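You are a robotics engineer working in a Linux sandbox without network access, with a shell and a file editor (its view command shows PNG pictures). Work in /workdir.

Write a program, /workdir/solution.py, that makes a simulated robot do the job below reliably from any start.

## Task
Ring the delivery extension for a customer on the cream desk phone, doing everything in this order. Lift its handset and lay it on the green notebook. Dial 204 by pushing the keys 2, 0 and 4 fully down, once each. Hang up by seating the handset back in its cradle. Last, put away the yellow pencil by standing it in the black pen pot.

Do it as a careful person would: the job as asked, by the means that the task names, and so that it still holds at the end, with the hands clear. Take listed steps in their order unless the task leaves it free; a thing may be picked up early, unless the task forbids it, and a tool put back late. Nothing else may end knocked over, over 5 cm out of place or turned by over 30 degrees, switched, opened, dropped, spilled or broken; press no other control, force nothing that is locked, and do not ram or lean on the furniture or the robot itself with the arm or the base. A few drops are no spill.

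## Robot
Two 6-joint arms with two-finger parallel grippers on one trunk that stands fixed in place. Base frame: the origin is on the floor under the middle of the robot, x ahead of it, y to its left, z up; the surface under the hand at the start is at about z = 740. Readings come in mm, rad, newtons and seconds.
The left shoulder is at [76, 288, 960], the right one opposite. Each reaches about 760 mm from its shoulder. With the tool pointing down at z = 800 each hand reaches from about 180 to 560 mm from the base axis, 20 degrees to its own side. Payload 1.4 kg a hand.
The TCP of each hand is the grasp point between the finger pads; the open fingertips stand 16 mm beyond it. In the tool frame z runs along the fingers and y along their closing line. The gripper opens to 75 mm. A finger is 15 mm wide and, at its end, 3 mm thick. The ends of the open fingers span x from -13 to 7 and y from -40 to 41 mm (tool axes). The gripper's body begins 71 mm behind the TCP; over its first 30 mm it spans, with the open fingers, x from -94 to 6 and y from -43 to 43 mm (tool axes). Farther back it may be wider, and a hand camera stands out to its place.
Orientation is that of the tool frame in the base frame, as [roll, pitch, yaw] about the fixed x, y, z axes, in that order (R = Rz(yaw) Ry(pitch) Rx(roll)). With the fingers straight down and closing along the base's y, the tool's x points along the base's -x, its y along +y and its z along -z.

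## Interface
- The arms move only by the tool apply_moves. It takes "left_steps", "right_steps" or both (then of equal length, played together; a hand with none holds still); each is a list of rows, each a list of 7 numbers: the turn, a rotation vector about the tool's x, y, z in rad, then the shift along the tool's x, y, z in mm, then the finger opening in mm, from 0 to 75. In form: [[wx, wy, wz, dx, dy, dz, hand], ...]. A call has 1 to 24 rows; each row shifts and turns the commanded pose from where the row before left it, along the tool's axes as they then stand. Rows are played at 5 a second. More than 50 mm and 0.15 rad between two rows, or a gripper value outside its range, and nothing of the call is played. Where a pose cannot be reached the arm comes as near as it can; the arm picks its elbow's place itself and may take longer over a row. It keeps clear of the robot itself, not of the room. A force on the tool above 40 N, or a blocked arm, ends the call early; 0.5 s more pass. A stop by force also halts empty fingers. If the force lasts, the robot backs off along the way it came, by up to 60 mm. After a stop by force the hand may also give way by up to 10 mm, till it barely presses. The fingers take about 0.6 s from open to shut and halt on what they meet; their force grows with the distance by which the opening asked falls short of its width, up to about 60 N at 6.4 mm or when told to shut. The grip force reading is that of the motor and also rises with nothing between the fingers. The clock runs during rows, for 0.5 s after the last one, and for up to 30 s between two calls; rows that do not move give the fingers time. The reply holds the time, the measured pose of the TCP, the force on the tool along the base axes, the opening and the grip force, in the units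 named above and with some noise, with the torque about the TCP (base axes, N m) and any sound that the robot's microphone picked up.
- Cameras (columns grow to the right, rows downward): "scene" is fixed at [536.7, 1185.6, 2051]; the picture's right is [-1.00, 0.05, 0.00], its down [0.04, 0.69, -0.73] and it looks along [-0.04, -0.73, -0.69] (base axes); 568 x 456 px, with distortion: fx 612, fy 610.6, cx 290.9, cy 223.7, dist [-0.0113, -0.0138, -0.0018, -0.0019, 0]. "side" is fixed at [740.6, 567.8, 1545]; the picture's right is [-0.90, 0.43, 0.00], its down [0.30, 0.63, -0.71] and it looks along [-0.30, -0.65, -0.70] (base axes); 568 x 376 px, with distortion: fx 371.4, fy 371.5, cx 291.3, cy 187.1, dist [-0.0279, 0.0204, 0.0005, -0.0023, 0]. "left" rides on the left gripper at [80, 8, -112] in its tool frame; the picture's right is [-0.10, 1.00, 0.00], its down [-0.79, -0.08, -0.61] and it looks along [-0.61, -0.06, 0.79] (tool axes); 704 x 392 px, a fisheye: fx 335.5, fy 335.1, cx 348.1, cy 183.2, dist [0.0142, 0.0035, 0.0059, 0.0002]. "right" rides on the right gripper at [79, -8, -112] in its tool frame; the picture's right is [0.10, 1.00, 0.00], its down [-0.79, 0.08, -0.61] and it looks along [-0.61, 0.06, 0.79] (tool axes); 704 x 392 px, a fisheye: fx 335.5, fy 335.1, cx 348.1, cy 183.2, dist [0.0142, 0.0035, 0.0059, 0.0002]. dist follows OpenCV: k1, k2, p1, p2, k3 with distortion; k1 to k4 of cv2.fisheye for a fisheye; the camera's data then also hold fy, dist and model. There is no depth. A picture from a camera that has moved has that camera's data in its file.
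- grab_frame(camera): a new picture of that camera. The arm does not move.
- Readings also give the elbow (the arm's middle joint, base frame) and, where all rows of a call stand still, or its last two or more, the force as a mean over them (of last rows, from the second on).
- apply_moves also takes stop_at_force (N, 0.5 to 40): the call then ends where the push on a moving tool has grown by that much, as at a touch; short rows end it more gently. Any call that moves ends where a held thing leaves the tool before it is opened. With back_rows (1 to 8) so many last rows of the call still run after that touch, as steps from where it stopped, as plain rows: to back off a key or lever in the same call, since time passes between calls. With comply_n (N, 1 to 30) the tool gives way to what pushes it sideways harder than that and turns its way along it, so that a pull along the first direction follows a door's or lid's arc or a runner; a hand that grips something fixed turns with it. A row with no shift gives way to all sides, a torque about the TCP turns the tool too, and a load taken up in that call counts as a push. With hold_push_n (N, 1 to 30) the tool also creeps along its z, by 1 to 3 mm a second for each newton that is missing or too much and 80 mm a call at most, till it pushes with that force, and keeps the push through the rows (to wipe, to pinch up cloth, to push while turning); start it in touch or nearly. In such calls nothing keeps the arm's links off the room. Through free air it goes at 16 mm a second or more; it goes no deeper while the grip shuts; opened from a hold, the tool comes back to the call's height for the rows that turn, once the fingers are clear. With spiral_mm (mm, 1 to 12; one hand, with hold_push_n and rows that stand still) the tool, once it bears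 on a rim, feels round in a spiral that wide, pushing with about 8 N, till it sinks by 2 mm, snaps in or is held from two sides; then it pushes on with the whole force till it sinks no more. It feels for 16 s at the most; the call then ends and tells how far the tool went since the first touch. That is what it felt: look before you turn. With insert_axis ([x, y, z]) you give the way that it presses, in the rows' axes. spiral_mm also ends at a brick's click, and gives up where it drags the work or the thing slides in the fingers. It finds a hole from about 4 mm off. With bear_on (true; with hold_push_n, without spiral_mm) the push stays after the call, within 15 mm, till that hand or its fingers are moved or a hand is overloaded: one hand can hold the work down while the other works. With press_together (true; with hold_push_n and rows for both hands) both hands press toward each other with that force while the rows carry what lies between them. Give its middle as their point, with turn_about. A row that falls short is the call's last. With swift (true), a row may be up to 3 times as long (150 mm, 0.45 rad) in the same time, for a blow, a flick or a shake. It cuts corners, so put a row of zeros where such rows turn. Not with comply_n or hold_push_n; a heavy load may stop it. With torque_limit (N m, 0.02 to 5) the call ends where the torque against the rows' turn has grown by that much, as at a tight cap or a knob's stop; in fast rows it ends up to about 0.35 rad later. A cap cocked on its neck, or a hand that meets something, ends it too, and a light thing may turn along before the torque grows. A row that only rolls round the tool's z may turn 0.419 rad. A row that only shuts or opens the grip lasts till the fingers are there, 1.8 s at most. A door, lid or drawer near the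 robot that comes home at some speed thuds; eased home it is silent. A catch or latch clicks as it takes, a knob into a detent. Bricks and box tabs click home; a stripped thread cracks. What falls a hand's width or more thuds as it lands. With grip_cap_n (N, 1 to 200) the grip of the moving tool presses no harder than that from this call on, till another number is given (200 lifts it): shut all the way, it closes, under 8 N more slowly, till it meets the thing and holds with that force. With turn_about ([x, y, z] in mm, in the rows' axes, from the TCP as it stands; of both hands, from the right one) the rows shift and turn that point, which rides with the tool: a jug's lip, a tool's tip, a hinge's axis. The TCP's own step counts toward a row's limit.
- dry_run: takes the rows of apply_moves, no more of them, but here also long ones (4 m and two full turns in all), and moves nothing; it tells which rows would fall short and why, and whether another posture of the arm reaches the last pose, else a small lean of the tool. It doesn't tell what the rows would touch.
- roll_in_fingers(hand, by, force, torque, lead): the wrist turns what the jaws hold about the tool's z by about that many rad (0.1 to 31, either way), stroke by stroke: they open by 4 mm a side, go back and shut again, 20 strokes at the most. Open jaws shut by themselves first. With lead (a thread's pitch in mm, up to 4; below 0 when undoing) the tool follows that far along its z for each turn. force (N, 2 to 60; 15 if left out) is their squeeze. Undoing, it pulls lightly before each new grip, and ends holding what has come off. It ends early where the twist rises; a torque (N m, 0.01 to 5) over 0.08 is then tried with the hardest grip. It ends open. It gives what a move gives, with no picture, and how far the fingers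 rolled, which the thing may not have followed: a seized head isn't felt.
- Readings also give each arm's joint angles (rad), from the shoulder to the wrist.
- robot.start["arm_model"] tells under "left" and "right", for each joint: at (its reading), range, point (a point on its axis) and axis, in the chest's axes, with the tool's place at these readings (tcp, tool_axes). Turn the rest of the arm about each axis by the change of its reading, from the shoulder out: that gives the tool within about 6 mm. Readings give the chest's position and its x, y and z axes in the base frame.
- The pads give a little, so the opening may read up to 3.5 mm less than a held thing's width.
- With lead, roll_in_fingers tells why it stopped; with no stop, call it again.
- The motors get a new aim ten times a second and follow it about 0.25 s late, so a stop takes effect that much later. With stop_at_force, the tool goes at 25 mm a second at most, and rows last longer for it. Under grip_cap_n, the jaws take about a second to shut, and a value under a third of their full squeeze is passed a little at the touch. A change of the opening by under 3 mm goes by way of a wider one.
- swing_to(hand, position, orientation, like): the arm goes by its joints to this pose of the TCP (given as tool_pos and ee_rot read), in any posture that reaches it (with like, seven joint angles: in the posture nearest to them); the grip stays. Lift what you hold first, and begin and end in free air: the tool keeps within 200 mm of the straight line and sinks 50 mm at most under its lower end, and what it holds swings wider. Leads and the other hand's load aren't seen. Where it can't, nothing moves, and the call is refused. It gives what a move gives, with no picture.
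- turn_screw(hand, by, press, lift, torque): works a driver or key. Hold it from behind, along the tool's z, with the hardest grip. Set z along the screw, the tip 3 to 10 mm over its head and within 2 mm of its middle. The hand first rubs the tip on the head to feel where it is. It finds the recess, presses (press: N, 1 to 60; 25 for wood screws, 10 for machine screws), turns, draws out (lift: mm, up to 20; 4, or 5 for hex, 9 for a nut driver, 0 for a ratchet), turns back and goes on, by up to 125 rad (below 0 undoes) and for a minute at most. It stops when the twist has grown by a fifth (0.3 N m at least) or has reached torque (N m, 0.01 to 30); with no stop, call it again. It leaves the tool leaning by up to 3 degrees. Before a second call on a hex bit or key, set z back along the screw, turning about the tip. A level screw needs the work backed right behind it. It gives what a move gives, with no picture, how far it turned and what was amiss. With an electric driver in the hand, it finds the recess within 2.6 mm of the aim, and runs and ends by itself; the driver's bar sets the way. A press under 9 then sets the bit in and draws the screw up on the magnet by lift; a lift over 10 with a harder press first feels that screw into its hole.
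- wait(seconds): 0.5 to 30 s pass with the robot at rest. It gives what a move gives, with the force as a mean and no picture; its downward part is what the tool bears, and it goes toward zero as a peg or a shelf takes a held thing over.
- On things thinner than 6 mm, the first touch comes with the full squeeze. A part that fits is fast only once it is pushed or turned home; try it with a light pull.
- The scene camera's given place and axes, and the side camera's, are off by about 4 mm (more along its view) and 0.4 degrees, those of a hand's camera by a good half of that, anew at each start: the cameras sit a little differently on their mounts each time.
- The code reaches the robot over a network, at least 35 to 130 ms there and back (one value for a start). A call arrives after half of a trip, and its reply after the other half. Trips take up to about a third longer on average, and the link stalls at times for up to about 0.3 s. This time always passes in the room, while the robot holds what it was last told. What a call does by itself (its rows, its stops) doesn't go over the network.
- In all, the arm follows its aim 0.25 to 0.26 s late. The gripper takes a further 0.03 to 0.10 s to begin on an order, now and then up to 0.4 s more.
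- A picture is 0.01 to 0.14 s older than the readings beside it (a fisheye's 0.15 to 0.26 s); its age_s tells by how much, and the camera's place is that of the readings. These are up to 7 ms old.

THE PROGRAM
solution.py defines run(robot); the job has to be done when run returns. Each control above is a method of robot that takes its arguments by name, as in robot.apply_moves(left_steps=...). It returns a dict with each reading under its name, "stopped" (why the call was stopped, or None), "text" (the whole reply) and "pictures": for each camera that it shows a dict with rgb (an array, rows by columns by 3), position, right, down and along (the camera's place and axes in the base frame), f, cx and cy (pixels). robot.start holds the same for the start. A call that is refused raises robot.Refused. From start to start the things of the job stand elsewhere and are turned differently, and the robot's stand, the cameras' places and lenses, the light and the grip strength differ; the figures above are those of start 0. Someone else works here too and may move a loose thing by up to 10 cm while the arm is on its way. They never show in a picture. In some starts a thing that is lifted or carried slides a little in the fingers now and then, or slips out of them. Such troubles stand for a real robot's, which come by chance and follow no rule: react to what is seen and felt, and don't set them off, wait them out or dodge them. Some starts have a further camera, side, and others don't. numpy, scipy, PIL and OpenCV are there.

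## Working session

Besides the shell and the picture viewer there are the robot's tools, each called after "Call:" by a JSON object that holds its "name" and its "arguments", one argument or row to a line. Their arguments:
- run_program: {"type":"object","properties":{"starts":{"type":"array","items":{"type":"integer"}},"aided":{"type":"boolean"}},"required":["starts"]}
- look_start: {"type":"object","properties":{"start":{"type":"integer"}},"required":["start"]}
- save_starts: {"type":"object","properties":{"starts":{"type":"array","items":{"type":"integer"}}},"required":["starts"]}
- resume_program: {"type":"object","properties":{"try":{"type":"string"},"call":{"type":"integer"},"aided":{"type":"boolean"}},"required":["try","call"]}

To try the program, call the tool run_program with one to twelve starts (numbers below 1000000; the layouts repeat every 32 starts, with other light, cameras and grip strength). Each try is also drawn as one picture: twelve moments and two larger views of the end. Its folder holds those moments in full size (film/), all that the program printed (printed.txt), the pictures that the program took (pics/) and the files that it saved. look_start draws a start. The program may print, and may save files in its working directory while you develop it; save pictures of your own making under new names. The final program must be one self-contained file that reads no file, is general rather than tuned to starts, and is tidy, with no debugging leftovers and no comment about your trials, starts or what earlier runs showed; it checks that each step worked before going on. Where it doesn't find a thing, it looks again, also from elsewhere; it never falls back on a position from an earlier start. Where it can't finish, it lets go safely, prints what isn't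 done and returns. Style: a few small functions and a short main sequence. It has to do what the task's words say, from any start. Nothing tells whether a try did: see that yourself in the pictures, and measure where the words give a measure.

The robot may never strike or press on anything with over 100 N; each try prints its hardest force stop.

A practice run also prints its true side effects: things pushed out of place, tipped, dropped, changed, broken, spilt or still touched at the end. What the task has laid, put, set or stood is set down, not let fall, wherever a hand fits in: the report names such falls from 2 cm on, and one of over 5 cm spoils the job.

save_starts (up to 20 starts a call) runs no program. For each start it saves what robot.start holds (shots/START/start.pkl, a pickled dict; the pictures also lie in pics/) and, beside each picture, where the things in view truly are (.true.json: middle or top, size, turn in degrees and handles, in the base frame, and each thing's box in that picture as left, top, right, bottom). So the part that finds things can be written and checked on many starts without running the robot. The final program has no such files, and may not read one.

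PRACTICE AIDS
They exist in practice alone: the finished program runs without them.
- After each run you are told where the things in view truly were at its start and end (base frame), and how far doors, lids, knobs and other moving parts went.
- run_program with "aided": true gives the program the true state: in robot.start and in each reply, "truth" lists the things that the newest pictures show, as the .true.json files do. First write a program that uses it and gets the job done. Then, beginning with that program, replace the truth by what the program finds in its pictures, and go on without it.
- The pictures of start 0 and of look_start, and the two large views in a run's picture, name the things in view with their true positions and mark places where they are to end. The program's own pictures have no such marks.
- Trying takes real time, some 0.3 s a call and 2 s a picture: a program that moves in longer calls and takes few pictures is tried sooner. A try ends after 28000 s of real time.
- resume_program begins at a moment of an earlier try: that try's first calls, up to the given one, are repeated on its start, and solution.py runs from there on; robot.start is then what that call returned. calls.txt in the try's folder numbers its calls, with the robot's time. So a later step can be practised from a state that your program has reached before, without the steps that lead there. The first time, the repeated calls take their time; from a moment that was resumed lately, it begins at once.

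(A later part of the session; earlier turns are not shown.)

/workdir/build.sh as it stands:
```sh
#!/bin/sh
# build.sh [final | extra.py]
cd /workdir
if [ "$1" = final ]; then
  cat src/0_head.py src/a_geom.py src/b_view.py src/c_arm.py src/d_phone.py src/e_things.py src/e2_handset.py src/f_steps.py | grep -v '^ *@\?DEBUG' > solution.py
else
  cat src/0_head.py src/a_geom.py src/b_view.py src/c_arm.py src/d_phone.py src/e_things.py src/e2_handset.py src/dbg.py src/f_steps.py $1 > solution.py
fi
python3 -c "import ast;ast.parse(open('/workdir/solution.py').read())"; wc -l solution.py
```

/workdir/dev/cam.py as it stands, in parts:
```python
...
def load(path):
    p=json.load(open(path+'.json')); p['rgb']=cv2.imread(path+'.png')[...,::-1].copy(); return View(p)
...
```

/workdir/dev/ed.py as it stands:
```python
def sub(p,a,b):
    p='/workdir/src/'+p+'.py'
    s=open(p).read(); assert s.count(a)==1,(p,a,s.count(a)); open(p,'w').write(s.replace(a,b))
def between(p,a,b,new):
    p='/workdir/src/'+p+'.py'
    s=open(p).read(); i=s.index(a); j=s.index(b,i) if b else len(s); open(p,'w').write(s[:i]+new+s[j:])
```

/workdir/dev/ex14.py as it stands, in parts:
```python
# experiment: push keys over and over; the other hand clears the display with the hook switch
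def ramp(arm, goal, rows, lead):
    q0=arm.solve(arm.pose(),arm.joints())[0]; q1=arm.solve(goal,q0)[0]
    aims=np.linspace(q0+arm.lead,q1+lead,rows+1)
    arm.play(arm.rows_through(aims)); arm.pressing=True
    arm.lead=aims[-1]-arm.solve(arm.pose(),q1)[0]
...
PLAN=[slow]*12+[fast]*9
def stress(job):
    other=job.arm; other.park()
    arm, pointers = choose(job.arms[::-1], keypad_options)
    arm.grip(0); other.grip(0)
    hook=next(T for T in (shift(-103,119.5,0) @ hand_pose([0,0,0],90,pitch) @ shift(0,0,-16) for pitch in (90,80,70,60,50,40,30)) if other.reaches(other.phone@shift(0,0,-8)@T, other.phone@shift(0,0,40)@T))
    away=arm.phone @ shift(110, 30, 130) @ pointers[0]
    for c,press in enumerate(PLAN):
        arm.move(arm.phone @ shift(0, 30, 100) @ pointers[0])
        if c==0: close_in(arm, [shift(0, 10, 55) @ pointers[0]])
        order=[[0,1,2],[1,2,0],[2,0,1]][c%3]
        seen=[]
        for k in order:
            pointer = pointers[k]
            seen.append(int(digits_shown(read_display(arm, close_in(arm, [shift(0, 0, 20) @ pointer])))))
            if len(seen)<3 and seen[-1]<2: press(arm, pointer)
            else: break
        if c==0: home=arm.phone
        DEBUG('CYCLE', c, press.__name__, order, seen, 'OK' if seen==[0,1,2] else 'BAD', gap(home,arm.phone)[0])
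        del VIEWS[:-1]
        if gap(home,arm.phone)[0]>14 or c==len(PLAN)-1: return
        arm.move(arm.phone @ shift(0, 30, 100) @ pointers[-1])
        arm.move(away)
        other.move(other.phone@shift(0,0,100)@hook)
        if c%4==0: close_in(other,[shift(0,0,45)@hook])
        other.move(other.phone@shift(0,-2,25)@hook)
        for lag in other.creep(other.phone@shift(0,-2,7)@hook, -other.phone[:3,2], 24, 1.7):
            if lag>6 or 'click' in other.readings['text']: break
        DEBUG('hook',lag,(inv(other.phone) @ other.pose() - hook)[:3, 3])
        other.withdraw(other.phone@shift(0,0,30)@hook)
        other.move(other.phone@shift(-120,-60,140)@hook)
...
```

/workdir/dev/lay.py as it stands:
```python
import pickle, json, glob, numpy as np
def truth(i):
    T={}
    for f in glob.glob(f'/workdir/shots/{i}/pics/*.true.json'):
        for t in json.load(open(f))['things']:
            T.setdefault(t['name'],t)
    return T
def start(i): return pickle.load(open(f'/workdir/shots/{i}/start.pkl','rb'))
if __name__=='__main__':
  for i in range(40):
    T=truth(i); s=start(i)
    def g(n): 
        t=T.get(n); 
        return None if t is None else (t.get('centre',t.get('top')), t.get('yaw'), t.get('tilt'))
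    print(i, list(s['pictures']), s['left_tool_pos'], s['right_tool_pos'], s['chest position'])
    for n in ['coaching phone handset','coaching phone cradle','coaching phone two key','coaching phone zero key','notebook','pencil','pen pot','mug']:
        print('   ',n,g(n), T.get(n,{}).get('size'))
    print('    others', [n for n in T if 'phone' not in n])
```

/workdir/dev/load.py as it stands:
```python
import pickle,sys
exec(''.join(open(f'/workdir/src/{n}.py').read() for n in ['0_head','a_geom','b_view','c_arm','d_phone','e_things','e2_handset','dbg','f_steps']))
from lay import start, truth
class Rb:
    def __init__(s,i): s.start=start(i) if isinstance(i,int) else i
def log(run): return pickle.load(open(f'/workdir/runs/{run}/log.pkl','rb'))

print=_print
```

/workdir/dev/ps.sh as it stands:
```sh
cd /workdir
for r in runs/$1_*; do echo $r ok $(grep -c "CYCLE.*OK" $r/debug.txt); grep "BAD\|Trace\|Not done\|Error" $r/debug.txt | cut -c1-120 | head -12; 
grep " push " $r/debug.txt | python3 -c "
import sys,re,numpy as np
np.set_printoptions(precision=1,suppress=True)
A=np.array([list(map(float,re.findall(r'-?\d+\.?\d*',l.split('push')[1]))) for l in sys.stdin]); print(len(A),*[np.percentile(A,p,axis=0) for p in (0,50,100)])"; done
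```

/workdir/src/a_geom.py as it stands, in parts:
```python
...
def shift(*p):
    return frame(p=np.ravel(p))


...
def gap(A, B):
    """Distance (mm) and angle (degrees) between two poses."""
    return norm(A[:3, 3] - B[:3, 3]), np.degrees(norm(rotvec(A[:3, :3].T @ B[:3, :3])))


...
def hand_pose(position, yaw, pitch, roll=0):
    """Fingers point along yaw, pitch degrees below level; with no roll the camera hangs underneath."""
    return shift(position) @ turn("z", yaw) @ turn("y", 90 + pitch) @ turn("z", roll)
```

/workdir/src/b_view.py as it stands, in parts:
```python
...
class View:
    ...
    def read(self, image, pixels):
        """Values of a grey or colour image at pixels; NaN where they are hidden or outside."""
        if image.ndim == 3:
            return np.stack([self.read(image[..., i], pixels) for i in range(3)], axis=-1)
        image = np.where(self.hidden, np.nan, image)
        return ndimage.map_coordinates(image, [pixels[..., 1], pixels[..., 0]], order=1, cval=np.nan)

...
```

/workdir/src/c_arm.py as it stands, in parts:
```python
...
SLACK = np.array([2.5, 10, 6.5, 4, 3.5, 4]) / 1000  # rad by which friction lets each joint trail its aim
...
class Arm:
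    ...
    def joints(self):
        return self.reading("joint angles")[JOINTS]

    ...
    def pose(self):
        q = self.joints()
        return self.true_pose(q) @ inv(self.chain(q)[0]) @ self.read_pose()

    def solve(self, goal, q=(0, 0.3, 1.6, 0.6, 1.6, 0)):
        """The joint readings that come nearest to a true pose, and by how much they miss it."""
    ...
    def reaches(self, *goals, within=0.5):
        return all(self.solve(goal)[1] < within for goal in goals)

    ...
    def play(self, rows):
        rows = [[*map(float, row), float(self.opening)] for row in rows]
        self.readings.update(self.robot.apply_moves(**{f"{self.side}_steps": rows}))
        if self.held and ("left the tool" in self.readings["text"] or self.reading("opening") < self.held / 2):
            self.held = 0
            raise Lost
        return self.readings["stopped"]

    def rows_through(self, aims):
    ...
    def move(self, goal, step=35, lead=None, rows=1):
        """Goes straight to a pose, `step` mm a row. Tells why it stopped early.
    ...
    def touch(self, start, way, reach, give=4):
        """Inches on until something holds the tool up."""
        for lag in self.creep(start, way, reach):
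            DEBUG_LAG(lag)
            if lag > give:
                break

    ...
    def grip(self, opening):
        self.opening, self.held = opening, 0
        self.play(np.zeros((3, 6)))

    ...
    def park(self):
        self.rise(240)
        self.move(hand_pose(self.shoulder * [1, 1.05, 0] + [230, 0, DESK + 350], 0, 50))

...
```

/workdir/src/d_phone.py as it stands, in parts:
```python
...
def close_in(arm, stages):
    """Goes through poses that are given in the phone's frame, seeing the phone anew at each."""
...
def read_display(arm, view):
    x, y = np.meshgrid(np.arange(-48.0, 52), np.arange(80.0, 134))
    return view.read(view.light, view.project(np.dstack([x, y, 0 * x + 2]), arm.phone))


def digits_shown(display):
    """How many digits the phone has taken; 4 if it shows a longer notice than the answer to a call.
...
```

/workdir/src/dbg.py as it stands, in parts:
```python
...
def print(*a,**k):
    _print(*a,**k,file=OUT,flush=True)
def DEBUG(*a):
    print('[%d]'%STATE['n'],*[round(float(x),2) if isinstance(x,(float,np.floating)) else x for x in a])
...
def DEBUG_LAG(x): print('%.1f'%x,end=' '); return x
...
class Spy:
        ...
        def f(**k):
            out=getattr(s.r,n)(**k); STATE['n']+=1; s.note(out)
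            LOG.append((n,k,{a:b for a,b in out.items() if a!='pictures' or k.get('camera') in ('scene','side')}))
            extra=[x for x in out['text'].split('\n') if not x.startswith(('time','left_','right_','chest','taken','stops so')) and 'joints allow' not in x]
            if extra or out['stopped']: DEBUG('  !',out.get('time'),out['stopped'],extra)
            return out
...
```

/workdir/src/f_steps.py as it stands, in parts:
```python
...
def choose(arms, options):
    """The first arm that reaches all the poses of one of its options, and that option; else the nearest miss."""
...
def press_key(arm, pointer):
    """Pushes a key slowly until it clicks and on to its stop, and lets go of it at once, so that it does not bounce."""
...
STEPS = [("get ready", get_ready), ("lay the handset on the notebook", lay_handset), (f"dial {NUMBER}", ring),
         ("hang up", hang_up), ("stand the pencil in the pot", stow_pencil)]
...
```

Call:
{"name": "run_program", "arguments": {
  "starts": [242,229,7]
}}

```text
start 242: the program ran to its end; ended at 322 s after 251 calls; force stops 0; side effects: none; picture: runs/036_start242/film.png
truly, at the start (base frame, mm): coaching phone handset middle [681.0, 139.0, 856.0], turned -90.0 degrees; notebook middle [362.0, 312.0, 746.0], turned -56.0 degrees; coaching phone two key middle [676.0, 36.0, 823.0], slid to 0.0 (shut 0.0, open 2.0); coaching phone zero key middle [641.0, 36.0, 780.0], slid to 0.0 (shut 0.0, open 2.0); coaching phone four key middle [665.0, 57.0, 809.0], slid to 0.0 (shut 0.0, open 2.0); coaching phone cradle top [696.0, 139.0, 844.0], turned -90.0 degrees; pencil middle [350.0, -41.0, 743.0], turned -180.0 degrees; pen pot middle [398.0, -224.0, 787.0], turned -70.0 degrees;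 ballpoint middle [373.0, -220.0, 805.0], turned 20.0 degrees; ballpoint middle [415.0, -205.0, 805.0], turned 20.0 degrees; sponge middle [560.0, -260.0, 756.0]; ticket card middle [570.0, -430.0, 740.0], turned -87.0 degrees; mug middle [590.0, -120.0, 787.0], turned 20.0 degrees; ink pad middle [714.0, -270.0, 748.0], turned -90.0 degrees; extension card middle [560.0, -590.0, 740.0], turned -94.0 degrees; pencil middle [715.0, -445.0, 743.0], turned 178.0 degrees
truly, at the end (base frame, mm): coaching phone handset middle [680.0, 142.0, 856.0], turned -89.0 degrees; notebook middle [362.0, 312.0, 746.0], turned -56.0 degrees; coaching phone two key middle [676.0, 36.0, 823.0], slid to 0.0 (shut 0.0, open 2.0); coaching phone zero key middle [641.0, 36.0, 780.0], slid to 0.0 (shut 0.0, open 2.0); coaching phone four key middle [665.0, 57.0, 809.0], slid to 0.0 (shut 0.0, open 2.0); coaching phone cradle top [696.0, 139.0, 844.0], turned -90.0 degrees; pencil middle [350.0, -41.0, 743.0], turned -180.0 degrees; pen pot middle [398.0, -224.0, 787.0], turned -70.0 degrees; ballpoint middle [373.0, -220.0, 805.0], turned 20.0 degrees; ballpoint middle [415.0, -205.0, 805.0], turned 20.0 degrees; sponge middle [560.0, -260.0, 756.0]
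truly, parts that move: coaching phone two key slides from 0 (shut) to 2 (open) mm: 0 at the start, 0 to 1.3 on the way, 0 at the end; coaching phone zero key slides from 0 (shut) to 2 (open) mm: 0 at the start, 0 to 1.5 on the way, 0 at the end; coaching phone four key slides from 0 (shut) to 2 (open) mm: 0 at the start, 0 to 1.4 on the way, 0 at the end; coaching phone redial key slides from 0 (shut) to 2 (open) mm: 0 at the start, 0 to 0 on the way, 0 at the end; coaching phone star key slides from 0 (shut) to 2 (open) mm: 0 at the start, 0 to 0 on the way, 0 at the end; coaching phone seven key slides from 0 (shut) to 2 (open) mm: 0 at the start, 0 to 0 on the way, 0 at the end; coaching phone mail key slides from 0 (shut) to 2 (open) mm: 0 at the start, 0 to 0 on the way, 0 at the end; coaching phone eight key slides from 0 (shut) to 2 (open) mm: 0 at the start, 0 to 0 on the way, 0 at the end

start 229: the program ran to its end; ended at 514 s after 402 calls; force stops 0; side effects: none; picture: runs/036_start229/film.png
truly, at the start (base frame, mm): coaching phone handset middle [681.0, 89.0, 856.0], turned -90.0 degrees; notebook middle [390.0, 212.0, 746.0], turned 179.0 degrees; coaching phone two key middle [676.0, -14.0, 823.0], slid to 0.0 (shut 0.0, open 2.0); coaching phone zero key middle [641.0, -14.0, 780.0], slid to 0.0 (shut 0.0, open 2.0); coaching phone four key middle [665.0, 7.0, 809.0], slid to 0.0 (shut 0.0, open 2.0); coaching phone cradle top [696.0, 89.0, 844.0], turned -90.0 degrees; pencil middle [350.0, -91.0, 743.0], turned -180.0 degrees; pen pot middle [421.0, -159.0, 787.0], turned 21.0 degrees; ballpoint middle [418.0, -184.0, 805.0], turned 112.0 degrees; ballpoint middle [402.0, -143.0, 805.0], turned 112.0 degrees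; sponge middle [560.0, -310.0, 756.0]; mug middle [590.0, -170.0, 787.0], turned 20.0 degrees; ticket card middle [570.0, -480.0, 740.0], turned -87.0 degrees; ink pad middle [714.0, -320.0, 748.0], turned -90.0 degrees; coaching phone speaker key middle [641.0, -69.0, 780.0], slid to 0.0 (shut 0.0, open 2.0); coaching phone mute key middle [658.0, -69.0, 801.0], slid to 0.0 (shut 0.0, open 2.0)
truly, at the end (base frame, mm): coaching phone handset middle [681.0, 91.0, 856.0], turned -90.0 degrees; notebook middle [390.0, 212.0, 746.0], turned 179.0 degrees; coaching phone two key middle [677.0, -13.0, 823.0], slid to 0.0 (shut 0.0, open 2.0); coaching phone zero key middle [641.0, -13.0, 780.0], slid to 0.0 (shut 0.0, open 2.0); coaching phone four key middle [665.0, 8.0, 809.0], slid to 0.0 (shut 0.0, open 2.0); coaching phone cradle top [697.0, 89.0, 844.0], turned -90.0 degrees; pencil middle [350.0, -91.0, 743.0], turned -180.0 degrees; pen pot middle [421.0, -159.0, 787.0], turned 21.0 degrees; ballpoint middle [418.0, -184.0, 805.0], turned 112.0 degrees; ballpoint middle [402.0, -143.0, 805.0], turned 112.0 degrees; sponge middle [560.0, -310.0, 756.0]; mug middle [590.0, -170.0, 787.0], turned 20.0 degrees
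truly, parts that move: coaching phone two key slides from 0 (shut) to 2 (open) mm: 0 at the start, 0 to 1.4 on the way, 0 at the end; coaching phone zero key slides from 0 (shut) to 2 (open) mm: 0 at the start, 0 to 1.5 on the way, 0 at the end; coaching phone four key slides from 0 (shut) to 2 (open) mm: 0 at the start, 0 to 1.5 on the way, 0 at the end; coaching phone speaker key slides from 0 (shut) to 2 (open) mm: 0 at the start, 0 to 0 on the way, 0 at the end; coaching phone mute key slides from 0 (shut) to 2 (open) mm: 0 at the start, 0 to 0 on the way, 0 at the end; coaching phone redial key slides from 0 (shut) to 2 (open) mm: 0 at the start, 0 to 0 on the way, 0 at the end; coaching phone star key slides from 0 (shut) to 2 (open) mm: 0 at the start, 0 to 0 on the way, 0 at the end; coaching phone seven key slides from 0 (shut) to 2 (open) mm: 0 at the start, 0 to 0 on the way, 0 at the end

start 7: the program ran to its end; ended at 329 s after 287 calls; force stops 0; side effects: none; picture: runs/036_start7/film.png
truly, at the start (base frame, mm): coaching phone handset middle [681.0, 89.0, 856.0], turned -90.0 degrees; notebook middle [401.0, 265.0, 746.0], turned -159.0 degrees; coaching phone two key middle [676.0, -14.0, 823.0], slid to 0.0 (shut 0.0, open 2.0); coaching phone zero key middle [641.0, -14.0, 780.0], slid to 0.0 (shut 0.0, open 2.0); coaching phone four key middle [665.0, 7.0, 809.0], slid to 0.0 (shut 0.0, open 2.0); coaching phone cradle top [696.0, 89.0, 844.0], turned -90.0 degrees; pencil middle [350.0, -91.0, 743.0], turned -180.0 degrees; pen pot middle [440.0, -220.0, 787.0], turned -136.0 degrees; ballpoint middle [464.0, -227.0, 805.0], turned -46.0 degrees; ballpoint middle [434.0, -196.0, 805.0], turned -46.0 degrees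; sponge middle [560.0, -310.0, 756.0]; mug middle [590.0, -170.0, 787.0], turned 20.0 degrees; ticket card middle [570.0, -480.0, 740.0], turned -87.0 degrees; ink pad middle [714.0, -320.0, 748.0], turned -90.0 degrees; coaching phone speaker key middle [641.0, -69.0, 780.0], slid to 0.0 (shut 0.0, open 2.0); coaching phone mute key middle [658.0, -69.0, 801.0], slid to 0.0 (shut 0.0, open 2.0)
truly, at the end (base frame, mm): coaching phone handset middle [681.0, 90.0, 856.0], turned -90.0 degrees; notebook middle [401.0, 265.0, 746.0], turned -159.0 degrees; coaching phone two key middle [676.0, -14.0, 823.0], slid to 0.0 (shut 0.0, open 2.0); coaching phone zero key middle [641.0, -14.0, 780.0], slid to 0.0 (shut 0.0, open 2.0); coaching phone four key middle [665.0, 7.0, 809.0], slid to 0.0 (shut 0.0, open 2.0); coaching phone cradle top [696.0, 89.0, 844.0], turned -90.0 degrees; pencil middle [350.0, -91.0, 743.0], turned -180.0 degrees; pen pot middle [440.0, -220.0, 787.0], turned -136.0 degrees; ballpoint middle [434.0, -196.0, 805.0], turned -46.0 degrees; ballpoint middle [464.0, -227.0, 805.0], turned -46.0 degrees; sponge middle [560.0, -310.0, 756.0]; mug middle [590.0, -170.0, 787.0], turned 20.0 degrees
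truly, parts that move: coaching phone two key slides from 0 (shut) to 2 (open) mm: 0 at the start, 0 to 0.6 on the way, 0 at the end; coaching phone zero key slides from 0 (shut) to 2 (open) mm: 0 at the start, 0 to 1.5 on the way, 0 at the end; coaching phone four key slides from 0 (shut) to 2 (open) mm: 0 at the start, 0 to 1.4 on the way, 0 at the end; coaching phone speaker key slides from 0 (shut) to 2 (open) mm: 0 at the start, 0 to 0 on the way, 0 at the end; coaching phone mute key slides from 0 (shut) to 2 (open) mm: 0 at the start, 0 to 0 on the way, 0 at the end; coaching phone redial key slides from 0 (shut) to 2 (open) mm: 0 at the start, 0 to 0 on the way, 0 at the end; coaching phone star key slides from 0 (shut) to 2 (open) mm: 0 at the start, 0 to 0 on the way, 0 at the end; coaching phone seven key slides from 0 (shut) to 2 (open) mm: 0 at the start, 0 to 0 on the way, 0 at the end
```

```bash
cd /workdir; for s in 242 229 7; do echo == $s; sed -E 's/^(-?[0-9]+\.[0-9] )+//' runs/036_start$s/debug.txt | grep -n "REF\|push\|text height\|click\|=====\|Not done\|search phone" | cut -c1-150; done
```

```text
== 242
1:[0] ===== get_ready
5:[21] search phone 0.54 [659.6  18.  823.8] 0.0
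14:[33] ===== lay_handset
25:[60]   ! 72.3 None ['heard: click']
31:[76] ===== ring
32:[80] search phone 0.42 [657.9  45.  782.4] 0.0
42:[95] text height 36.82
43:[102]   ! 128.2 None ['heard: click']
44:[103]  push 2 4.31 [-0.1 -0.7 -0.7]
47:[112] text height 26.23
48:[113] REFIND shut
49:[117] search phone 0.51 [667.5  45.  793.9] 0.0
55:[123] REFOUND shut (np.float64(6.539721367147044), np.float64(0.9401357529214002))
58:[127] text height 26.0
59:[134]   ! 173.1 None ['heard: click']
60:[135]  push 2 4.27 [ 1.7  1.9 -0.7]
63:[144] text height 21.88
66:[148] text height 21.7
67:[155]   ! 199.4 None ['heard: click']
68:[156]  push 2 3.96 [ 2.8  2.5 -1. ]
71:[163] text height 13.38
72:[166] ===== hang_up
82:[197] REFIND held
83:[201] search phone 0.3 [675.2  27.  803.1] 0.0
84:[204] search phone 0.5 [673.3  30.  800.8] 0.0
89:[210] REFOUND held (np.float64(10.587306201831549), np.float64(1.1315224251162168))
100:[242]   ! 310.3 None ['heard: click']
108:[248] text height 12.2
== 229
1:[0] ===== get_ready
4:[18] search phone 0.52 [646.1 -24.  807.7] 0.0
14:[31] ===== lay_handset
30:[80] ===== ring
31:[84] search phone 0.53 [665.4  -3.  830.7] 0.0
40:[97] text height 37.4
41:[103]   ! 136.4 None ['heard: click']
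42:[105]  push 3 4.6 [ 1.6 -0.3 -0.4]
45:[113] text height 26.91
46:[114] REFIND shut
47:[118] search phone 0.54 [671.4  -6.  798.5] 0.0
52:[124] REFOUND shut (np.float64(3.907045890399405), np.float64(0.8787218728727828))
55:[128] text height 26.78
56:[134]   ! 183.5 None ['heard: click']
57:[136]  push 3 4.43 [ 0.8  1.1 -0.6]
60:[145] text height 11.38
67:[167] REFIND held
68:[171] search phone 0.43 [673.3 -24.  800.8] 0.0
73:[177] REFOUND held (np.float64(8.391223740563154), np.float64(0.43947061256944975))
80:[196]   ! 262.7 None ['heard: click']
92:[221] text height 11.74
113:[280] text height 37.36
114:[287]   ! 374.1 None ['heard: click']
115:[288]  push 2 4.16 [ 0.7  0.  -0.8]
118:[297] text height 26.91
121:[304] text height 26.7
122:[311]   ! 405.5 None ['heard: click']
123:[312]  push 2 4.36 [ 1.4  3.  -0.6]
126:[318] text height 22.46
129:[321] text height 22.61
130:[326]   ! 424.9 None ['heard: click']
131:[328]  push 3 3.88 [ 0.1 -0.6  0.9]
134:[333] text height 14.4
135:[336] ===== hang_up
147:[373]   ! 483.6 None ['heard: click']
158:[399] text height 12.52
== 7
1:[0] ===== get_ready
5:[21] search phone 0.49 [655.9 -21.  780.1] 0.0
14:[34] ===== lay_handset
30:[85] ===== ring
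31:[89] search phone 0.48 [669.4  -6.  796.2] 0.0
41:[103] text height 36.9
42:[110]   ! 135.1 None ['heard: click']
43:[111]  push 2 5.68 [2.5 1.2 0.7]
46:[117] text height 26.47
47:[118] REFIND shut
48:[122] search phone 0.5 [669.4  -3.  796.2] 0.0
53:[128] REFOUND shut (np.float64(3.108038357486075), np.float64(0.8931208112980902))
56:[132] text height 26.03
57:[138]   ! 174.6 None ['heard: click']
58:[140]  push 3 4.88 [ 2.   1.2 -0.1]
61:[147] text height 22.1
64:[151] text height 21.98
65:[158]   ! 200.9 None ['heard: click']
66:[159]  push 2 4.53 [ 2.3  1.6 -0.5]
69:[166] text height 13.96
70:[169] ===== hang_up
77:[186] REFIND held
78:[190] search phone 0.47 [673.3 -21.  800.8] 0.0
83:[196] REFOUND held (np.float64(5.406798382629207), np.float64(0.8476732712667848))
90:[214]   ! 266.2 None ['heard: click']
108:[262]   ! 304.4 None ['heard: click']
119:[284] text height 11.76
```

```bash
cd /workdir; cat dev/kp.py; cat > dev/kq.py <<'E'
import sys,pickle,numpy as np
np.set_printoptions(precision=1,suppress=True,linewidth=200)
run,a,b=sys.argv[1],int(sys.argv[2]),int(sys.argv[3])
L=pickle.load(open(f'/workdir/runs/{run}/log.pkl','rb'))['log']
n=np.array([-np.sin(np.radians(50)),0,np.cos(np.radians(50))]); u=np.array([np.cos(np.radians(50)),0,np.sin(np.radians(50))])
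p0=None
for i in range(a-1,b):
    name,k,o=L[i]
    if name!='apply_moves': continue
    s='left' if 'left_steps' in k else 'right'
    p=np.array(o[s+'_tool_pos']); q=np.array(o[s+'_joint angles'])[[0,1,3,4,5,6]]; f=np.array(o[s+'_wrist_force'])
    if p0 is None: p0,q0=p,q
    print(i+1,s,len(k[s+'_steps']),'n %.2f u %.2f y %.2f'%((p-p0)@n,(p-p0)@u,(p-p0)[1]),'F %.1f %.1f'%(f@n,f@u),(q-q0)*1000,'click' in o['text'])
E
python3 dev/kq.py 036_start7 105 112; echo; python3 dev/kq.py 036_start7 134 141; echo; python3 dev/kq.py 036_start229 130 137; echo;  python3 dev/kq.py 036_start242 97 104
```

```text
exec(open('load.py').read())
run=sys.argv[1]; L=log(run)
np.set_printoptions(precision=2,suppress=True,linewidth=200)
for rng in sys.argv[2:]:
    a,b=map(int,rng.split('-'))
    v=([v for v in L['views'] if v['n']<=a] or [dict(phone=phone_pose(0,0,0),side='right')])[-1]; P=v['phone']; side=v['side']
    ref=None
    for i in range(a-1,b):
        n,k,o=L['log'][i]
        if n!='apply_moves': continue
        p=np.array(o[f'{side}_tool_pos']); R=Rotation.from_euler('xyz',o[f'{side}_ee_rot']).as_matrix(); tip=p+R@[-3,0,16]
        if ref is None: ref=tip
        r=np.array(k[f'{side}_steps'])
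        print(i+1,round(o['time'],1),len(r),'cmd',P[:3,:3].T@R@r[:,3:6].sum(0),'tip',P[:3,:3].T@(tip-ref),'q',np.array(o[f'{side}_joint angles'])[JOINTS]*1000,'F',P[:3,:3].T@o[f'{side}_wrist_force'],[x for x in o['text'].split('\n') if 'heard' in x])
    print()
105 right 2 n 0.00 u 0.00 y 0.00 F 1.3 -1.5 [0. 0. 0. 0. 0. 0.] False
106 right 8 n 1.46 u 4.39 y 0.30 F 4.9 -3.5 [  0.   1. -20.  18.   0.   0.] False
107 right 8 n 0.25 u 6.06 y -0.60 F 6.9 -4.2 [ -1.   8. -34.  23.   0.  -9.] False
108 right 8 n -1.40 u 6.27 y -0.40 F 1.4 0.1 [ -3.  15. -42.  23.   0.  -9.] False
109 right 8 n -2.30 u 5.97 y -0.80 F 5.8 -3.5 [ -3.  17. -44.  23.   0. -10.] False
110 right 8 n -4.26 u 4.88 y -2.30 F 6.7 -5.2 [ -7.  26. -53.  28.   0. -10.] True
111 right 8 n -4.41 u 5.01 y -2.50 F 5.9 -2.6 [ -7.  28. -58.  33.  -4. -10.] False
112 right 1 n 23.08 u 14.44 y -5.30 F -5.6 2.1 [ -1. -79.  40.  54.  -2.  -9.] False

134 right 2 n 0.00 u 0.00 y 0.00 F 7.9 -2.9 [0. 0. 0. 0. 0. 0.] False
135 right 8 n -0.39 u 2.02 y -1.10 F 5.0 -2.6 [-5.  0. -2.  2. -7.  7.] False
136 right 8 n -2.48 u 2.34 y -1.20 F 6.9 -5.3 [ -5.  11. -16.   4.  -7.   7.] False
137 right 8 n -4.79 u 2.85 y -1.60 F 6.5 -4.0 [ -8.  21. -34.   9.  -7.   7.] False
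138 right 8 n -5.73 u 2.98 y -1.70 F 7.3 -4.3 [ -8.  32. -58.  30. -11.   5.] True
139 right 8 n -6.16 u 3.08 y -1.90 F 8.2 -3.3 [-10.  39. -72.  41. -14.   3.] False
140 right 8 n -6.67 u 3.25 y -1.90 F 8.8 -3.8 [-10.  46. -86.  53. -14.   3.] False
141 right 1 n 19.87 u 9.83 y -5.40 F -8.1 3.8 [ -7. -63.  29.  62. -14.   5.] False

130 right 2 n 0.00 u 0.00 y 0.00 F 6.7 -4.7 [0. 0. 0. 0. 0. 0.] False
131 right 8 n -2.76 u -1.73 y 0.10 F 7.1 -4.0 [ 0. 11. -9.  0. -1.  0.] False
132 right 8 n -3.88 u -1.05 y -0.30 F 5.0 -3.8 [ -2.  14. -14.   0.  -1.   0.] False
133 right 8 n -5.58 u -0.28 y -0.60 F 7.0 -4.1 [ -3.  23. -30.   5.  -1.  -1.] False
134 right 8 n -6.36 u -0.27 y -0.70 F 7.1 -4.4 [ -7.  34. -49.  21. -10.  -8.] True
135 right 8 n -7.18 u 0.15 y -0.80 F 7.7 -2.2 [ -9.  41. -65.  33. -15. -12.] False
136 right 8 n -7.68 u 0.18 y -0.90 F 9.5 -2.9 [-10.  46. -75.  42. -17. -12.] False
137 right 1 n 16.73 u 10.76 y -2.90 F -9.3 5.2 [ -3. -42. -14.  80. -13. -10.] False

97 right 2 n 0.00 u 0.00 y 0.00 F 5.1 -3.2 [0. 0. 0. 0. 0. 0.] False
98 right 8 n -1.01 u -2.29 y 0.20 F 3.8 -1.1 [ 1.  4.  0. -2.  2.  0.] False
99 right 8 n -1.46 u -2.82 y -0.10 F 3.6 -1.1 [ 0.  6.  0. -2.  2.  0.] False
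100 right 8 n -4.87 u -4.40 y 0.60 F 11.7 -8.0 [  0.  21. -18.   0.   2.  -7.] False
101 right 8 n -5.39 u -4.09 y 0.70 F 5.7 -3.8 [  0.  25. -23.   0.   2.  -8.] False
102 right 8 n -6.74 u -4.14 y 1.10 F 9.8 -6.4 [  0.  34. -37.   9.   2.  -8.] True
103 right 8 n -7.11 u -3.96 y 1.20 F 7.9 -3.5 [  0.  37. -47.  16.   0.  -8.] False
104 right 1 n 18.94 u 4.21 y -2.00 F -5.4 2.2 [  8. -76.  77.  14.  11.   4.] False
```

```bash
cd /workdir; cat > dev/fr.py <<'E'
import sys,pickle,glob,numpy as np
np.set_printoptions(precision=1,suppress=True,linewidth=200)
J=[0,1,3,4,5,6]
for d in sorted(glob.glob('runs/022_*')+glob.glob('runs/024_*')):
    L=pickle.load(open(d+'/log.pkl','rb'))['log']; out=[]
    for s in ('left','right'):
        F=[np.linalg.norm(o[s+'_wrist_force']) for n,k,o in L if n=='apply_moves' and s+'_steps' in k]
        out+= [np.percentile(F,[50,85]), len(F)]
    dial=[('L' if 'left_steps' in k else 'R') for n,k,o in L if n=='apply_moves' and 'click' in o['text']]
    print(d[-3:],*out,''.join(dial))
E
python3 dev/fr.py; ls runs/036_start7; ls dev
```

```text
224 [3.7 9. ] 102 [4.8 9.7] 127 RRRL
225 [4.6 8.5] 111 [4.1 9.4] 120 RRRL
226 [ 4.7 10.3] 112 [ 4.4 12. ] 127 RRRL
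227 [3.8 7. ] 95 [ 4.6 10.3] 129 RRRL
228 [ 4.9 11.1] 109 [4.1 9.8] 128 RRRL
229 [4.  8.2] 104 [4.7 9.9] 126 RRRL
230 [5.1 9.4] 117 [4.5 9.9] 127 RRRL
231 [3.8 8.1] 111 [4.8 9.7] 130 RRRL
232 [3.3 5.9] 206 [4.5 9.5] 19 LLLL
233 [3.8 7.1] 113 [ 5.6 11.7] 133 RRRL
234 [4.1 8.2] 100 [ 4.6 10. ] 133 RRRL
235 [4. 8.] 107 [ 4.9 10.6] 124 RRRL
236 [ 5.  10.3] 114 [ 6.  11.8] 136 RRRL
237 [4.6 8.4] 118 [ 4.6 10.5] 135 RRRL
238 [ 4.8 10.8] 192 [ 4.8 11.1] 141 RRRLLL
239 [ 4.9 11. ] 109 [ 4.5 11.4] 127 RRRL
240 [4.3 8.4] 104 [5.  9.7] 128 RRRL
241 [ 6.8 11.4] 109 [4.3 9.2] 123 RRRLL
242 [4.3 7.7] 280 [ 6.9 12.3] 209 RRLRLRRRL
243 [4.9 9.6] 112 [ 4.4 10.6] 126 RRRL
244 [3.9 9.4] 106 [3.9 9.4] 123 RRRL
245 [3.9 7.9] 106 [ 5.5 10.5] 137 RRRL
calls.txt
debug.txt
film
film.png
log.pkl
pics
printed.txt
solution.py
an.sh
an14.py
ba.py
c.png
cal.py
cam.py
col.py
crop.py
debug.txt
dh.py
disp.py
dk.py
ed.py
ex1.py
ex10.py
ex11.py
ex12.py
ex13.py
ex14.py
ex15.py
ex2.py
ex3.py
ex4.py
ex5.py
ex6.py
ex7.py
ex8.py
ex9.py
ex_head.py
fing.pkl
fing.py
fing2.py
fr.py
g.png
g1.png
grid.py
guesses.pkl
hk.py
hold.py
hs.py
hs10.py
hs11.py
hs12.py
hs13.py
hs2.py
hs3.py
hs4.py
hs5.py
hs6.py
hs7.py
hs8.py
hs9.py
hsl.py
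jac.py
jit.py
jt.py
kin.py
kp.py
kq.py
lay.py
lead.py
load.py
m_left0.png
m_left1.png
m_right0.png
m_right1.png
m_scene0.png
m_scene1.png
mont.py
moved.py
nb1.py
o1.txt
o2.txt
p1.py
p2.py
ph.py
post.py
ps.sh
reach.py
reach2.py
sc1.py
sm.sh
sol_v1.py
solution_dev_v5.py
src_D
src_v2
src_v3
src_v4
src_v5
st1.py
t1.py
t2.py
t3.py
t4.py
t5.py
t6.py
t7.py
t8.py
t9.py
tab.py
views.pkl
views2.pkl
views3.pkl
vw.py
```

```bash
cd /workdir; cp dev/src_v5/c_arm.py dev/src_v5/f_steps.py src/; diff -r src dev/src_v5 | head -40; cp -r src dev/src_v6
python3 - <<'E'
s=open('/workdir/dev/ex14.py').read()
a=s.index('def ramp'); b=s.index('def stress')
new='''def tap(arm, pointer, rows):
    for depth in np.arange(3, 18, 1.5):
        arm.move(arm.phone @ shift(0, 0, 13) @ pointer)
        arm.move(arm.phone @ shift(0, 0, 6) @ pointer)
        off=(inv(arm.phone) @ arm.pose() - pointer)[:3, 3]
        q0 = arm.solve(arm.pose(), arm.joints())[0]
        q1 = arm.solve(arm.phone @ shift(0,0,-depth) @ pointer, q0)[0]
        q2 = arm.solve(arm.phone @ shift(0,10,22) @ pointer, q0)[0]
        back = np.sign(q2-q1)*(abs(q2-q1)>0.004)*SLACK*[1,2.2,1.5,1,1,1]
        aims = [*np.linspace(q0+arm.lead, q1+arm.lead, rows+1), q2+back]
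        arm.play(arm.rows_through(aims)); arm.pressing=True; arm.lead = aims[-1]-arm.solve(arm.pose(), q2)[0]
        clicked='click' in arm.readings['text']
        if clicked: break
    DEBUG(" push", int(clicked), depth, off)
    arm.move(arm.phone @ shift(0, 15, 35) @ pointer)
def tap3(arm,p): tap(arm,p,3)
PLAN=[tap3]*20
'''
open('/workdir/dev/ex16.py','w').write(s[:a]+new+s[b:])
E
./build.sh dev/ex16.py
```

```text
diff -r src/d_phone.py dev/src_v5/d_phone.py
90c90
<     """Seeks the phone from afar, then looks at it closely; also askew, as the fingers or their load may hide it."""
---
>     """Seeks the phone from afar, then looks at it closely."""
96,101c96,99
<         if arm.phone is None:
<             continue
<         yaw = arm.bearing(apply(arm.phone, [0, 45, 0]))
<         vantage = apply(turn("z", yaw), [370, 0, 0]) + [*arm.shoulder[:2], DESK + 260]
<         for askew in (0, 45, -45):
<             arm.move(hand_pose(vantage, yaw + askew, 70))
---
>         if arm.phone is not None:
>             middle = apply(arm.phone, [0, 45, 0])
>             yaw = arm.bearing(middle)
>             arm.move(hand_pose(apply(turn("z", yaw), [370, 0, 0]) + [*arm.shoulder[:2], DESK + 260], yaw, 70))
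1317 solution.py
```

Call:
{"name": "run_program", "arguments": {
  "starts": [242]
}}

```text
start 242: the program ran to its end; ended at 843 s after 798 calls; force stops 0; side effects: none; picture: runs/037_start242/film.png
truly, at the start (base frame, mm): coaching phone handset middle [681.0, 139.0, 856.0], turned -90.0 degrees; notebook middle [362.0, 312.0, 746.0], turned -56.0 degrees; coaching phone two key middle [676.0, 36.0, 823.0], slid to 0.0 (shut 0.0, open 2.0); coaching phone zero key middle [641.0, 36.0, 780.0], slid to 0.0 (shut 0.0, open 2.0); coaching phone four key middle [665.0, 57.0, 809.0], slid to 0.0 (shut 0.0, open 2.0); coaching phone cradle top [696.0, 139.0, 844.0], turned -90.0 degrees; pencil middle [350.0, -41.0, 743.0], turned -180.0 degrees; pen pot middle [398.0, -224.0, 787.0], turned -70.0 degrees; ballpoint middle [373.0, -220.0, 805.0], turned 20.0 degrees; ballpoint middle [415.0, -205.0, 805.0], turned 20.0 degrees; sponge middle [560.0, -260.0, 756.0]; ticket card middle [570.0, -430.0, 740.0], turned -87.0 degrees; mug middle [590.0, -120.0, 787.0], turned 20.0 degrees; ink pad middle [714.0, -270.0, 748.0], turned -90.0 degrees; extension card middle [560.0, -590.0, 740.0], turned -94.0 degrees; pencil middle [715.0, -445.0, 743.0], turned 178.0 degrees
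truly, at the end (base frame, mm): coaching phone handset middle [366.0, 305.0, 777.0], turned -71.0 degrees; notebook middle [362.0, 312.0, 746.0], turned -56.0 degrees; coaching phone two key middle [677.0, 36.0, 823.0], slid to 0.0 (shut 0.0, open 2.0); coaching phone zero key middle [641.0, 36.0, 780.0], slid to 0.0 (shut 0.0, open 2.0); coaching phone four key middle [665.0, 57.0, 809.0], slid to 0.0 (shut 0.0, open 2.0); coaching phone cradle top [696.0, 139.0, 844.0], turned -90.0 degrees; pencil middle [350.0, -41.0, 743.0], turned -180.0 degrees; pen pot middle [398.0, -224.0, 787.0], turned -70.0 degrees; ballpoint middle [373.0, -220.0, 805.0], turned 20.0 degrees; ballpoint middle [415.0, -205.0, 805.0], turned 20.0 degrees; sponge middle [560.0, -260.0, 756.0]
truly, parts that move: coaching phone two key slides from 0 (shut) to 2 (open) mm: 0 at the start, 0 to 0 on the way, 0 at the end; coaching phone zero key slides from 0 (shut) to 2 (open) mm: 0 at the start, 0 to 0 on the way, 0 at the end; coaching phone four key slides from 0 (shut) to 2 (open) mm: 0 at the start, 0 to 0 on the way, 0 at the end; coaching phone redial key slides from 0 (shut) to 2 (open) mm: 0 at the start, 0 to 0 on the way, 0 at the end; coaching phone star key slides from 0 (shut) to 2 (open) mm: 0 at the start, 0 to 0 on the way, 0 at the end; coaching phone seven key slides from 0 (shut) to 2 (open) mm: 0 at the start, 0 to 0 on the way, 0 at the end; coaching phone mail key slides from 0 (shut) to 2 (open) mm: 0 at the start, 0 to 0 on the way, 0 at the end; coaching phone eight key slides from 0 (shut) to 2 (open) mm: 0 at the start, 0 to 0 on the way, 0 at the end
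```

```bash
cd /workdir; sh dev/ps.sh 037; grep "CYCLE\| push " runs/037_start242/debug.txt | cut -c1-110 | head -70
```

```text
runs/037_start242 ok 19
[277] CYCLE 4 tap3 [1, 2, 0] [0, 1, 4] BAD 4.7
40 [ 1.   3.  -2.6 -9.9  1.2] [ 1.   3.  -0.2 -0.8  5.5] [1.  4.5 2.6 2.4 7.4]
[106]  push 1 3.0 [ 0.9 -1.6  4.2]
[119]  push 1 4.5 [-2.  -1.5  5.6]
[125] CYCLE 0 tap3 [0, 1, 2] [0, 1, 2] OK 0.0
[151]  push 1 3.0 [-1.1  0.   6.3]
[165]  push 1 4.5 [ 1.4 -7.6  2.6]
[170] CYCLE 1 tap3 [1, 2, 0] [0, 1, 2] OK 3.16
[190]  push 1 3.0 [-1.6  0.9  7.4]
[199]  push 1 3.0 [ 1.3 -2.4  5.1]
[204] CYCLE 2 tap3 [2, 0, 1] [0, 1, 2] OK 0.66
[222]  push 1 3.0 [-0.3  1.1  5.5]
[232]  push 1 3.0 [ 1.2 -3.8  5.5]
[239] CYCLE 3 tap3 [0, 1, 2] [0, 1, 2] OK 2.02
[258]  push 1 3.0 [-0.  -0.5  4.7]
[271]  push 1 4.5 [ 2.6 -9.9  1.2]
[277] CYCLE 4 tap3 [1, 2, 0] [0, 1, 4] BAD 4.7
[299]  push 1 3.0 [-0.6  1.3  5. ]
[307]  push 1 3.0 [ 0.5 -2.7  4.4]
[313] CYCLE 5 tap3 [2, 0, 1] [0, 1, 2] OK 1.84
[331]  push 1 3.0 [-0.3 -1.4  5.6]
[341]  push 1 3.0 [-1.3  0.6  6.3]
[349] CYCLE 6 tap3 [0, 1, 2] [0, 1, 2] OK 2.75
[369]  push 1 3.0 [ 0.8 -4.3  2.9]
[377]  push 1 3.0 [-1.2 -0.1  6.5]
[383] CYCLE 7 tap3 [1, 2, 0] [0, 1, 2] OK 3.97
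[401]  push 1 3.0 [-0.6 -1.9  5.4]
[409]  push 1 3.0 [ 1.1 -0.1  6.6]
[414] CYCLE 8 tap3 [2, 0, 1] [0, 1, 2] OK 2.47
[436]  push 1 3.0 [ 0.3 -1.6  5.2]
[445]  push 1 3.0 [-1.4 -4.4  5.4]
[450] CYCLE 9 tap3 [0, 1, 2] [0, 1, 2] OK 2.24
[468]  push 1 3.0 [0.6 0.4 5.9]
[479]  push 1 3.0 [-0.2 -4.6  4.9]
[484] CYCLE 10 tap3 [1, 2, 0] [0, 1, 2] OK 5.3
[505]  push 1 3.0 [-0.2 -0.1  6.1]
[514]  push 1 3.0 [0.9 0.6 6. ]
[520] CYCLE 11 tap3 [2, 0, 1] [0, 1, 2] OK 2.63
[538]  push 1 3.0 [0.5 0.4 4.5]
[548]  push 1 3.0 [ 1.1 -0.8  5.3]
[555] CYCLE 12 tap3 [0, 1, 2] [0, 1, 2] OK 3.15
[576]  push 1 3.0 [ 1.1 -0.8  5.8]
[587]  push 1 3.0 [ 0.3 -2.5  5.8]
[592] CYCLE 13 tap3 [1, 2, 0] [0, 1, 2] OK 5.59
[612]  push 1 3.0 [-1.8 -0.6  5.8]
[620]  push 1 3.0 [ 1.4 -3.4  4. ]
[626] CYCLE 14 tap3 [2, 0, 1] [0, 1, 2] OK 5.12
[644]  push 1 3.0 [-1.5 -1.9  5.8]
[655]  push 1 3.0 [-1.  -2.3  6.8]
[660] CYCLE 15 tap3 [0, 1, 2] [0, 1, 2] OK 3.25
[678]  push 1 3.0 [-0.4 -0.   5.7]
[686]  push 1 3.0 [-1.3 -3.5  4.1]
[690] CYCLE 16 tap3 [1, 2, 0] [0, 1, 2] OK 5.12
[712]  push 1 3.0 [-1.  -0.4  5.3]
[719]  push 1 3.0 [-1.2  2.4  5.5]
[727] CYCLE 17 tap3 [2, 0, 1] [0, 1, 2] OK 3.96
[748]  push 1 3.0 [1.4 1.5 5.1]
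[757]  push 1 3.0 [-2.6 -0.8  6.9]
[762] CYCLE 18 tap3 [0, 1, 2] [0, 1, 2] OK 3.87
[781]  push 1 3.0 [ 1.1 -0.2  5.6]
[789]  push 1 3.0 [-2.1  1.   7.3]
[794] CYCLE 19 tap3 [1, 2, 0] [0, 1, 2] OK 5.04
```

```bash
cd /workdir/dev; cat load.py | head -30; cat > dd.py <<'E'
exec(open('load.py').read())
import re
tiles=[]
for run in sys.argv[1:]:
    L=log(run); txt=open(f'/workdir/runs/{run}/debug.txt').read()
    ns=[int(m) for m in re.findall(r'\[(\d+)\] CYCLE',txt)]
    import glob
    print(run,len(L['views']),len(glob.glob(f'/workdir/runs/{run}/pics/*')),ns[:5],sorted(glob.glob(f'/workdir/runs/{run}/pics/*'))[-6:])
E
python3 dd.py 037_start242
```

```text
import pickle,sys
exec(''.join(open(f'/workdir/src/{n}.py').read() for n in ['0_head','a_geom','b_view','c_arm','d_phone','e_things','e2_handset','dbg','f_steps']))
from lay import start, truth
class Rb:
    def __init__(s,i): s.start=start(i) if isinstance(i,int) else i
def log(run): return pickle.load(open(f'/workdir/runs/{run}/log.pkl','rb'))

print=_print
037_start242 1 172 [125, 170, 204, 239, 277] ['/workdir/runs/037_start242/pics/832_right.json', '/workdir/runs/037_start242/pics/832_right.png', '/workdir/runs/037_start242/pics/840_right.json', '/workdir/runs/037_start242/pics/840_right.png', '/workdir/runs/037_start242/pics/848_right.json', '/workdir/runs/037_start242/pics/848_right.png']
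```

```bash
cd /workdir; python3 - <<'E'
import sys; sys.path.insert(0,'dev')
from ed import *
between('c_arm','    def creep(','    def grip(','''    def touch(self, start, way, reach):
        """Runs up to a pose and inches on, with no joint turning back, until something holds the tool up."""
        self.move(start)
        lead = self.lead
        for depth in range(2, reach, 2):
            stopped = self.move(shift(way * depth) @ start, lead=lead)
            lag = depth - way @ (self.pose() - start)[:3, 3]
            DEBUG_LAG(lag)
            if stopped or lag > 4:
                break

    def tap(self, goal, away):
        """Pushes on to a pose and at once draws back to another, with all joints turning back together."""
        here = self.solve(self.pose(), self.joints())[0]
        deep, out = (self.solve(T, here)[0] for T in (goal, away))
        back = np.sign(out - deep) * (abs(out - deep) > 0.004) * SLACK * [1, 2.2, 1.5, 1, 1, 1]
        aims = [*np.linspace(here, deep, 5) + self.lead, out + back]
        self.play(self.rows_through(aims))
        self.lead, self.pressing = aims[-1] - self.solve(self.pose(), out)[0], True

''')
between('f_steps','def press_key(','def dial(','''def press_key(arm, pointer, depth):
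    """Lines the finger up and taps a key to its stop. The finger does not dwell, lest the key bounce under it."""
    for tries in range(6):
        for height in (22, 15, 8):
            arm.move(arm.phone @ shift(0, 0, height) @ pointer)
        off = (inv(arm.phone) @ arm.pose() - pointer)[:3, 3]
        if norm(off[:2]) < 3 + tries / 2:
            break
    arm.tap(arm.phone @ shift(0, 0, -depth) @ pointer, arm.phone @ shift(0, 10, 22) @ pointer)
    DEBUG(" push", int("click" in arm.readings["text"]), depth, tries, off)
    arm.move(arm.phone @ shift(0, 15, 35) @ pointer)


def key_in(job, arm, pointer, digits):
    """Presses a key if the display shows so many digits, deeper if need be. Tells whether it then shows one more."""
    for presses in range(5):
        job.display = read_display(arm, close_in(arm, [shift(0, 0, 20) @ pointer]))
        shown = digits_shown(job.display)
        if shown != digits or presses == 4:
            return presses > 0 and shown == digits + 1
        press_key(arm, pointer, 4.5 + 2 * presses)


''')
open('dev/ex17.py','w').write('''
# experiment: tap keys over and over; the other hand clears the display with the hook switch
def creep(self, start, way, reach, step=1.5):
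    self.move(start)
    lead = self.lead
    for depth in np.arange(step, reach, step):
        if self.move(shift(way * depth) @ start, lead=lead):
            return
        yield depth - way @ (self.pose() - start)[:3, 3]
def withdraw(self, goal):
    way = self.solve(goal, self.joints())[0] - self.solve(self.pose(), self.joints())[0]
    self.move(goal, lead=np.sign(way) * (abs(way) > 0.004) * SLACK * [1, 2.2, 1.5, 1, 1, 1])
CYCLES=15
def stress(job):
    other=job.arm; other.park()
    arm, pointers = choose(job.arms[::-1], keypad_options)
    if arm is other: DEBUG('SAME ARM'); return
    arm.grip(0); other.grip(0)
    hook=next(T for T in (shift(-103,119.5,0) @ hand_pose([0,0,0],90,pitch) @ shift(0,0,-16) for pitch in (90,80,70,60,50,40,30)) if other.reaches(other.phone@shift(0,0,-8)@T, other.phone@shift(0,0,40)@T))
    away=arm.phone @ shift(110, 30, 130) @ pointers[0]; tiles=[]
    for c in range(CYCLES):
        arm.move(arm.phone @ shift(0, 30, 100) @ pointers[0])
        if c==0: close_in(arm, [shift(0, 10, 55) @ pointers[0]])
        order=[[0,1,2],[1,2,0],[2,0,1]][c%3]
        seen=[]
        for k in order:
            pointer = pointers[k]
            shown=read_display(arm, close_in(arm, [shift(0, 0, 20) @ pointer]))
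            seen.append(int(digits_shown(shown)))
            if len(seen)<3 and seen[-1]<2: press_key(arm, pointer, 4.5)
            else: break
        tiles.append(np.nan_to_num(shown)[::-1]**2); cv2.imwrite('tiles.png',np.hstack(tiles).clip(0,255))
        if c==0: home=arm.phone
        DEBUG('CYCLE', c, order, seen, 'OK' if seen==[0,1,2] else 'BAD', gap(home,arm.phone)[0])
        del VIEWS[:-1]
        if gap(home,arm.phone)[0]>14 or c==CYCLES-1: return
        arm.move(arm.phone @ shift(0, 30, 100) @ pointers[-1])
        arm.move(away)
        other.move(other.phone@shift(0,0,100)@hook)
        if c%5==0: close_in(other,[shift(0,0,45)@hook])
        other.move(other.phone@shift(0,-2,25)@hook)
        for lag in creep(other, other.phone@shift(0,-2,7)@hook, -other.phone[:3,2], 24, 1.7):
            if lag>6 or 'click' in other.readings['text']: break
        withdraw(other, other.phone@shift(0,0,30)@hook)
        other.move(other.phone@shift(-120,-60,140)@hook)
STEPS[2:]=[('dial',stress)]
''')
E
grep -n "touch(" src/*.py; ./build.sh dev/ex17.py
```

```text
src/c_arm.py:161:    def touch(self, start, way, reach):
src/c_arm.py:201:            self.touch(shift(20 * UP) @ self.taken_at, -UP, 40)
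src/f_steps.py:144:    arm.touch(shift(25 * UP) @ rest @ job.held_by, -UP, 48)
src/f_steps.py:160:        arm.touch(arm.phone @ CRADLE @ shift(13, aside, 17) @ job.held_by, -arm.phone[:3, 2], 32)
src/f_steps.py:179:    arm.touch(shift(-4 * up_the_face) @ start, -up_the_face, 22)
src/f_steps.py:327:    arm.touch(pencil @ shift(0, 0, 16) @ grasp, -UP, 40)
src/f_steps.py:349:    arm.touch(standing(pot, yaw, 22) @ pinch, -UP, 36)
1312 solution.py
```

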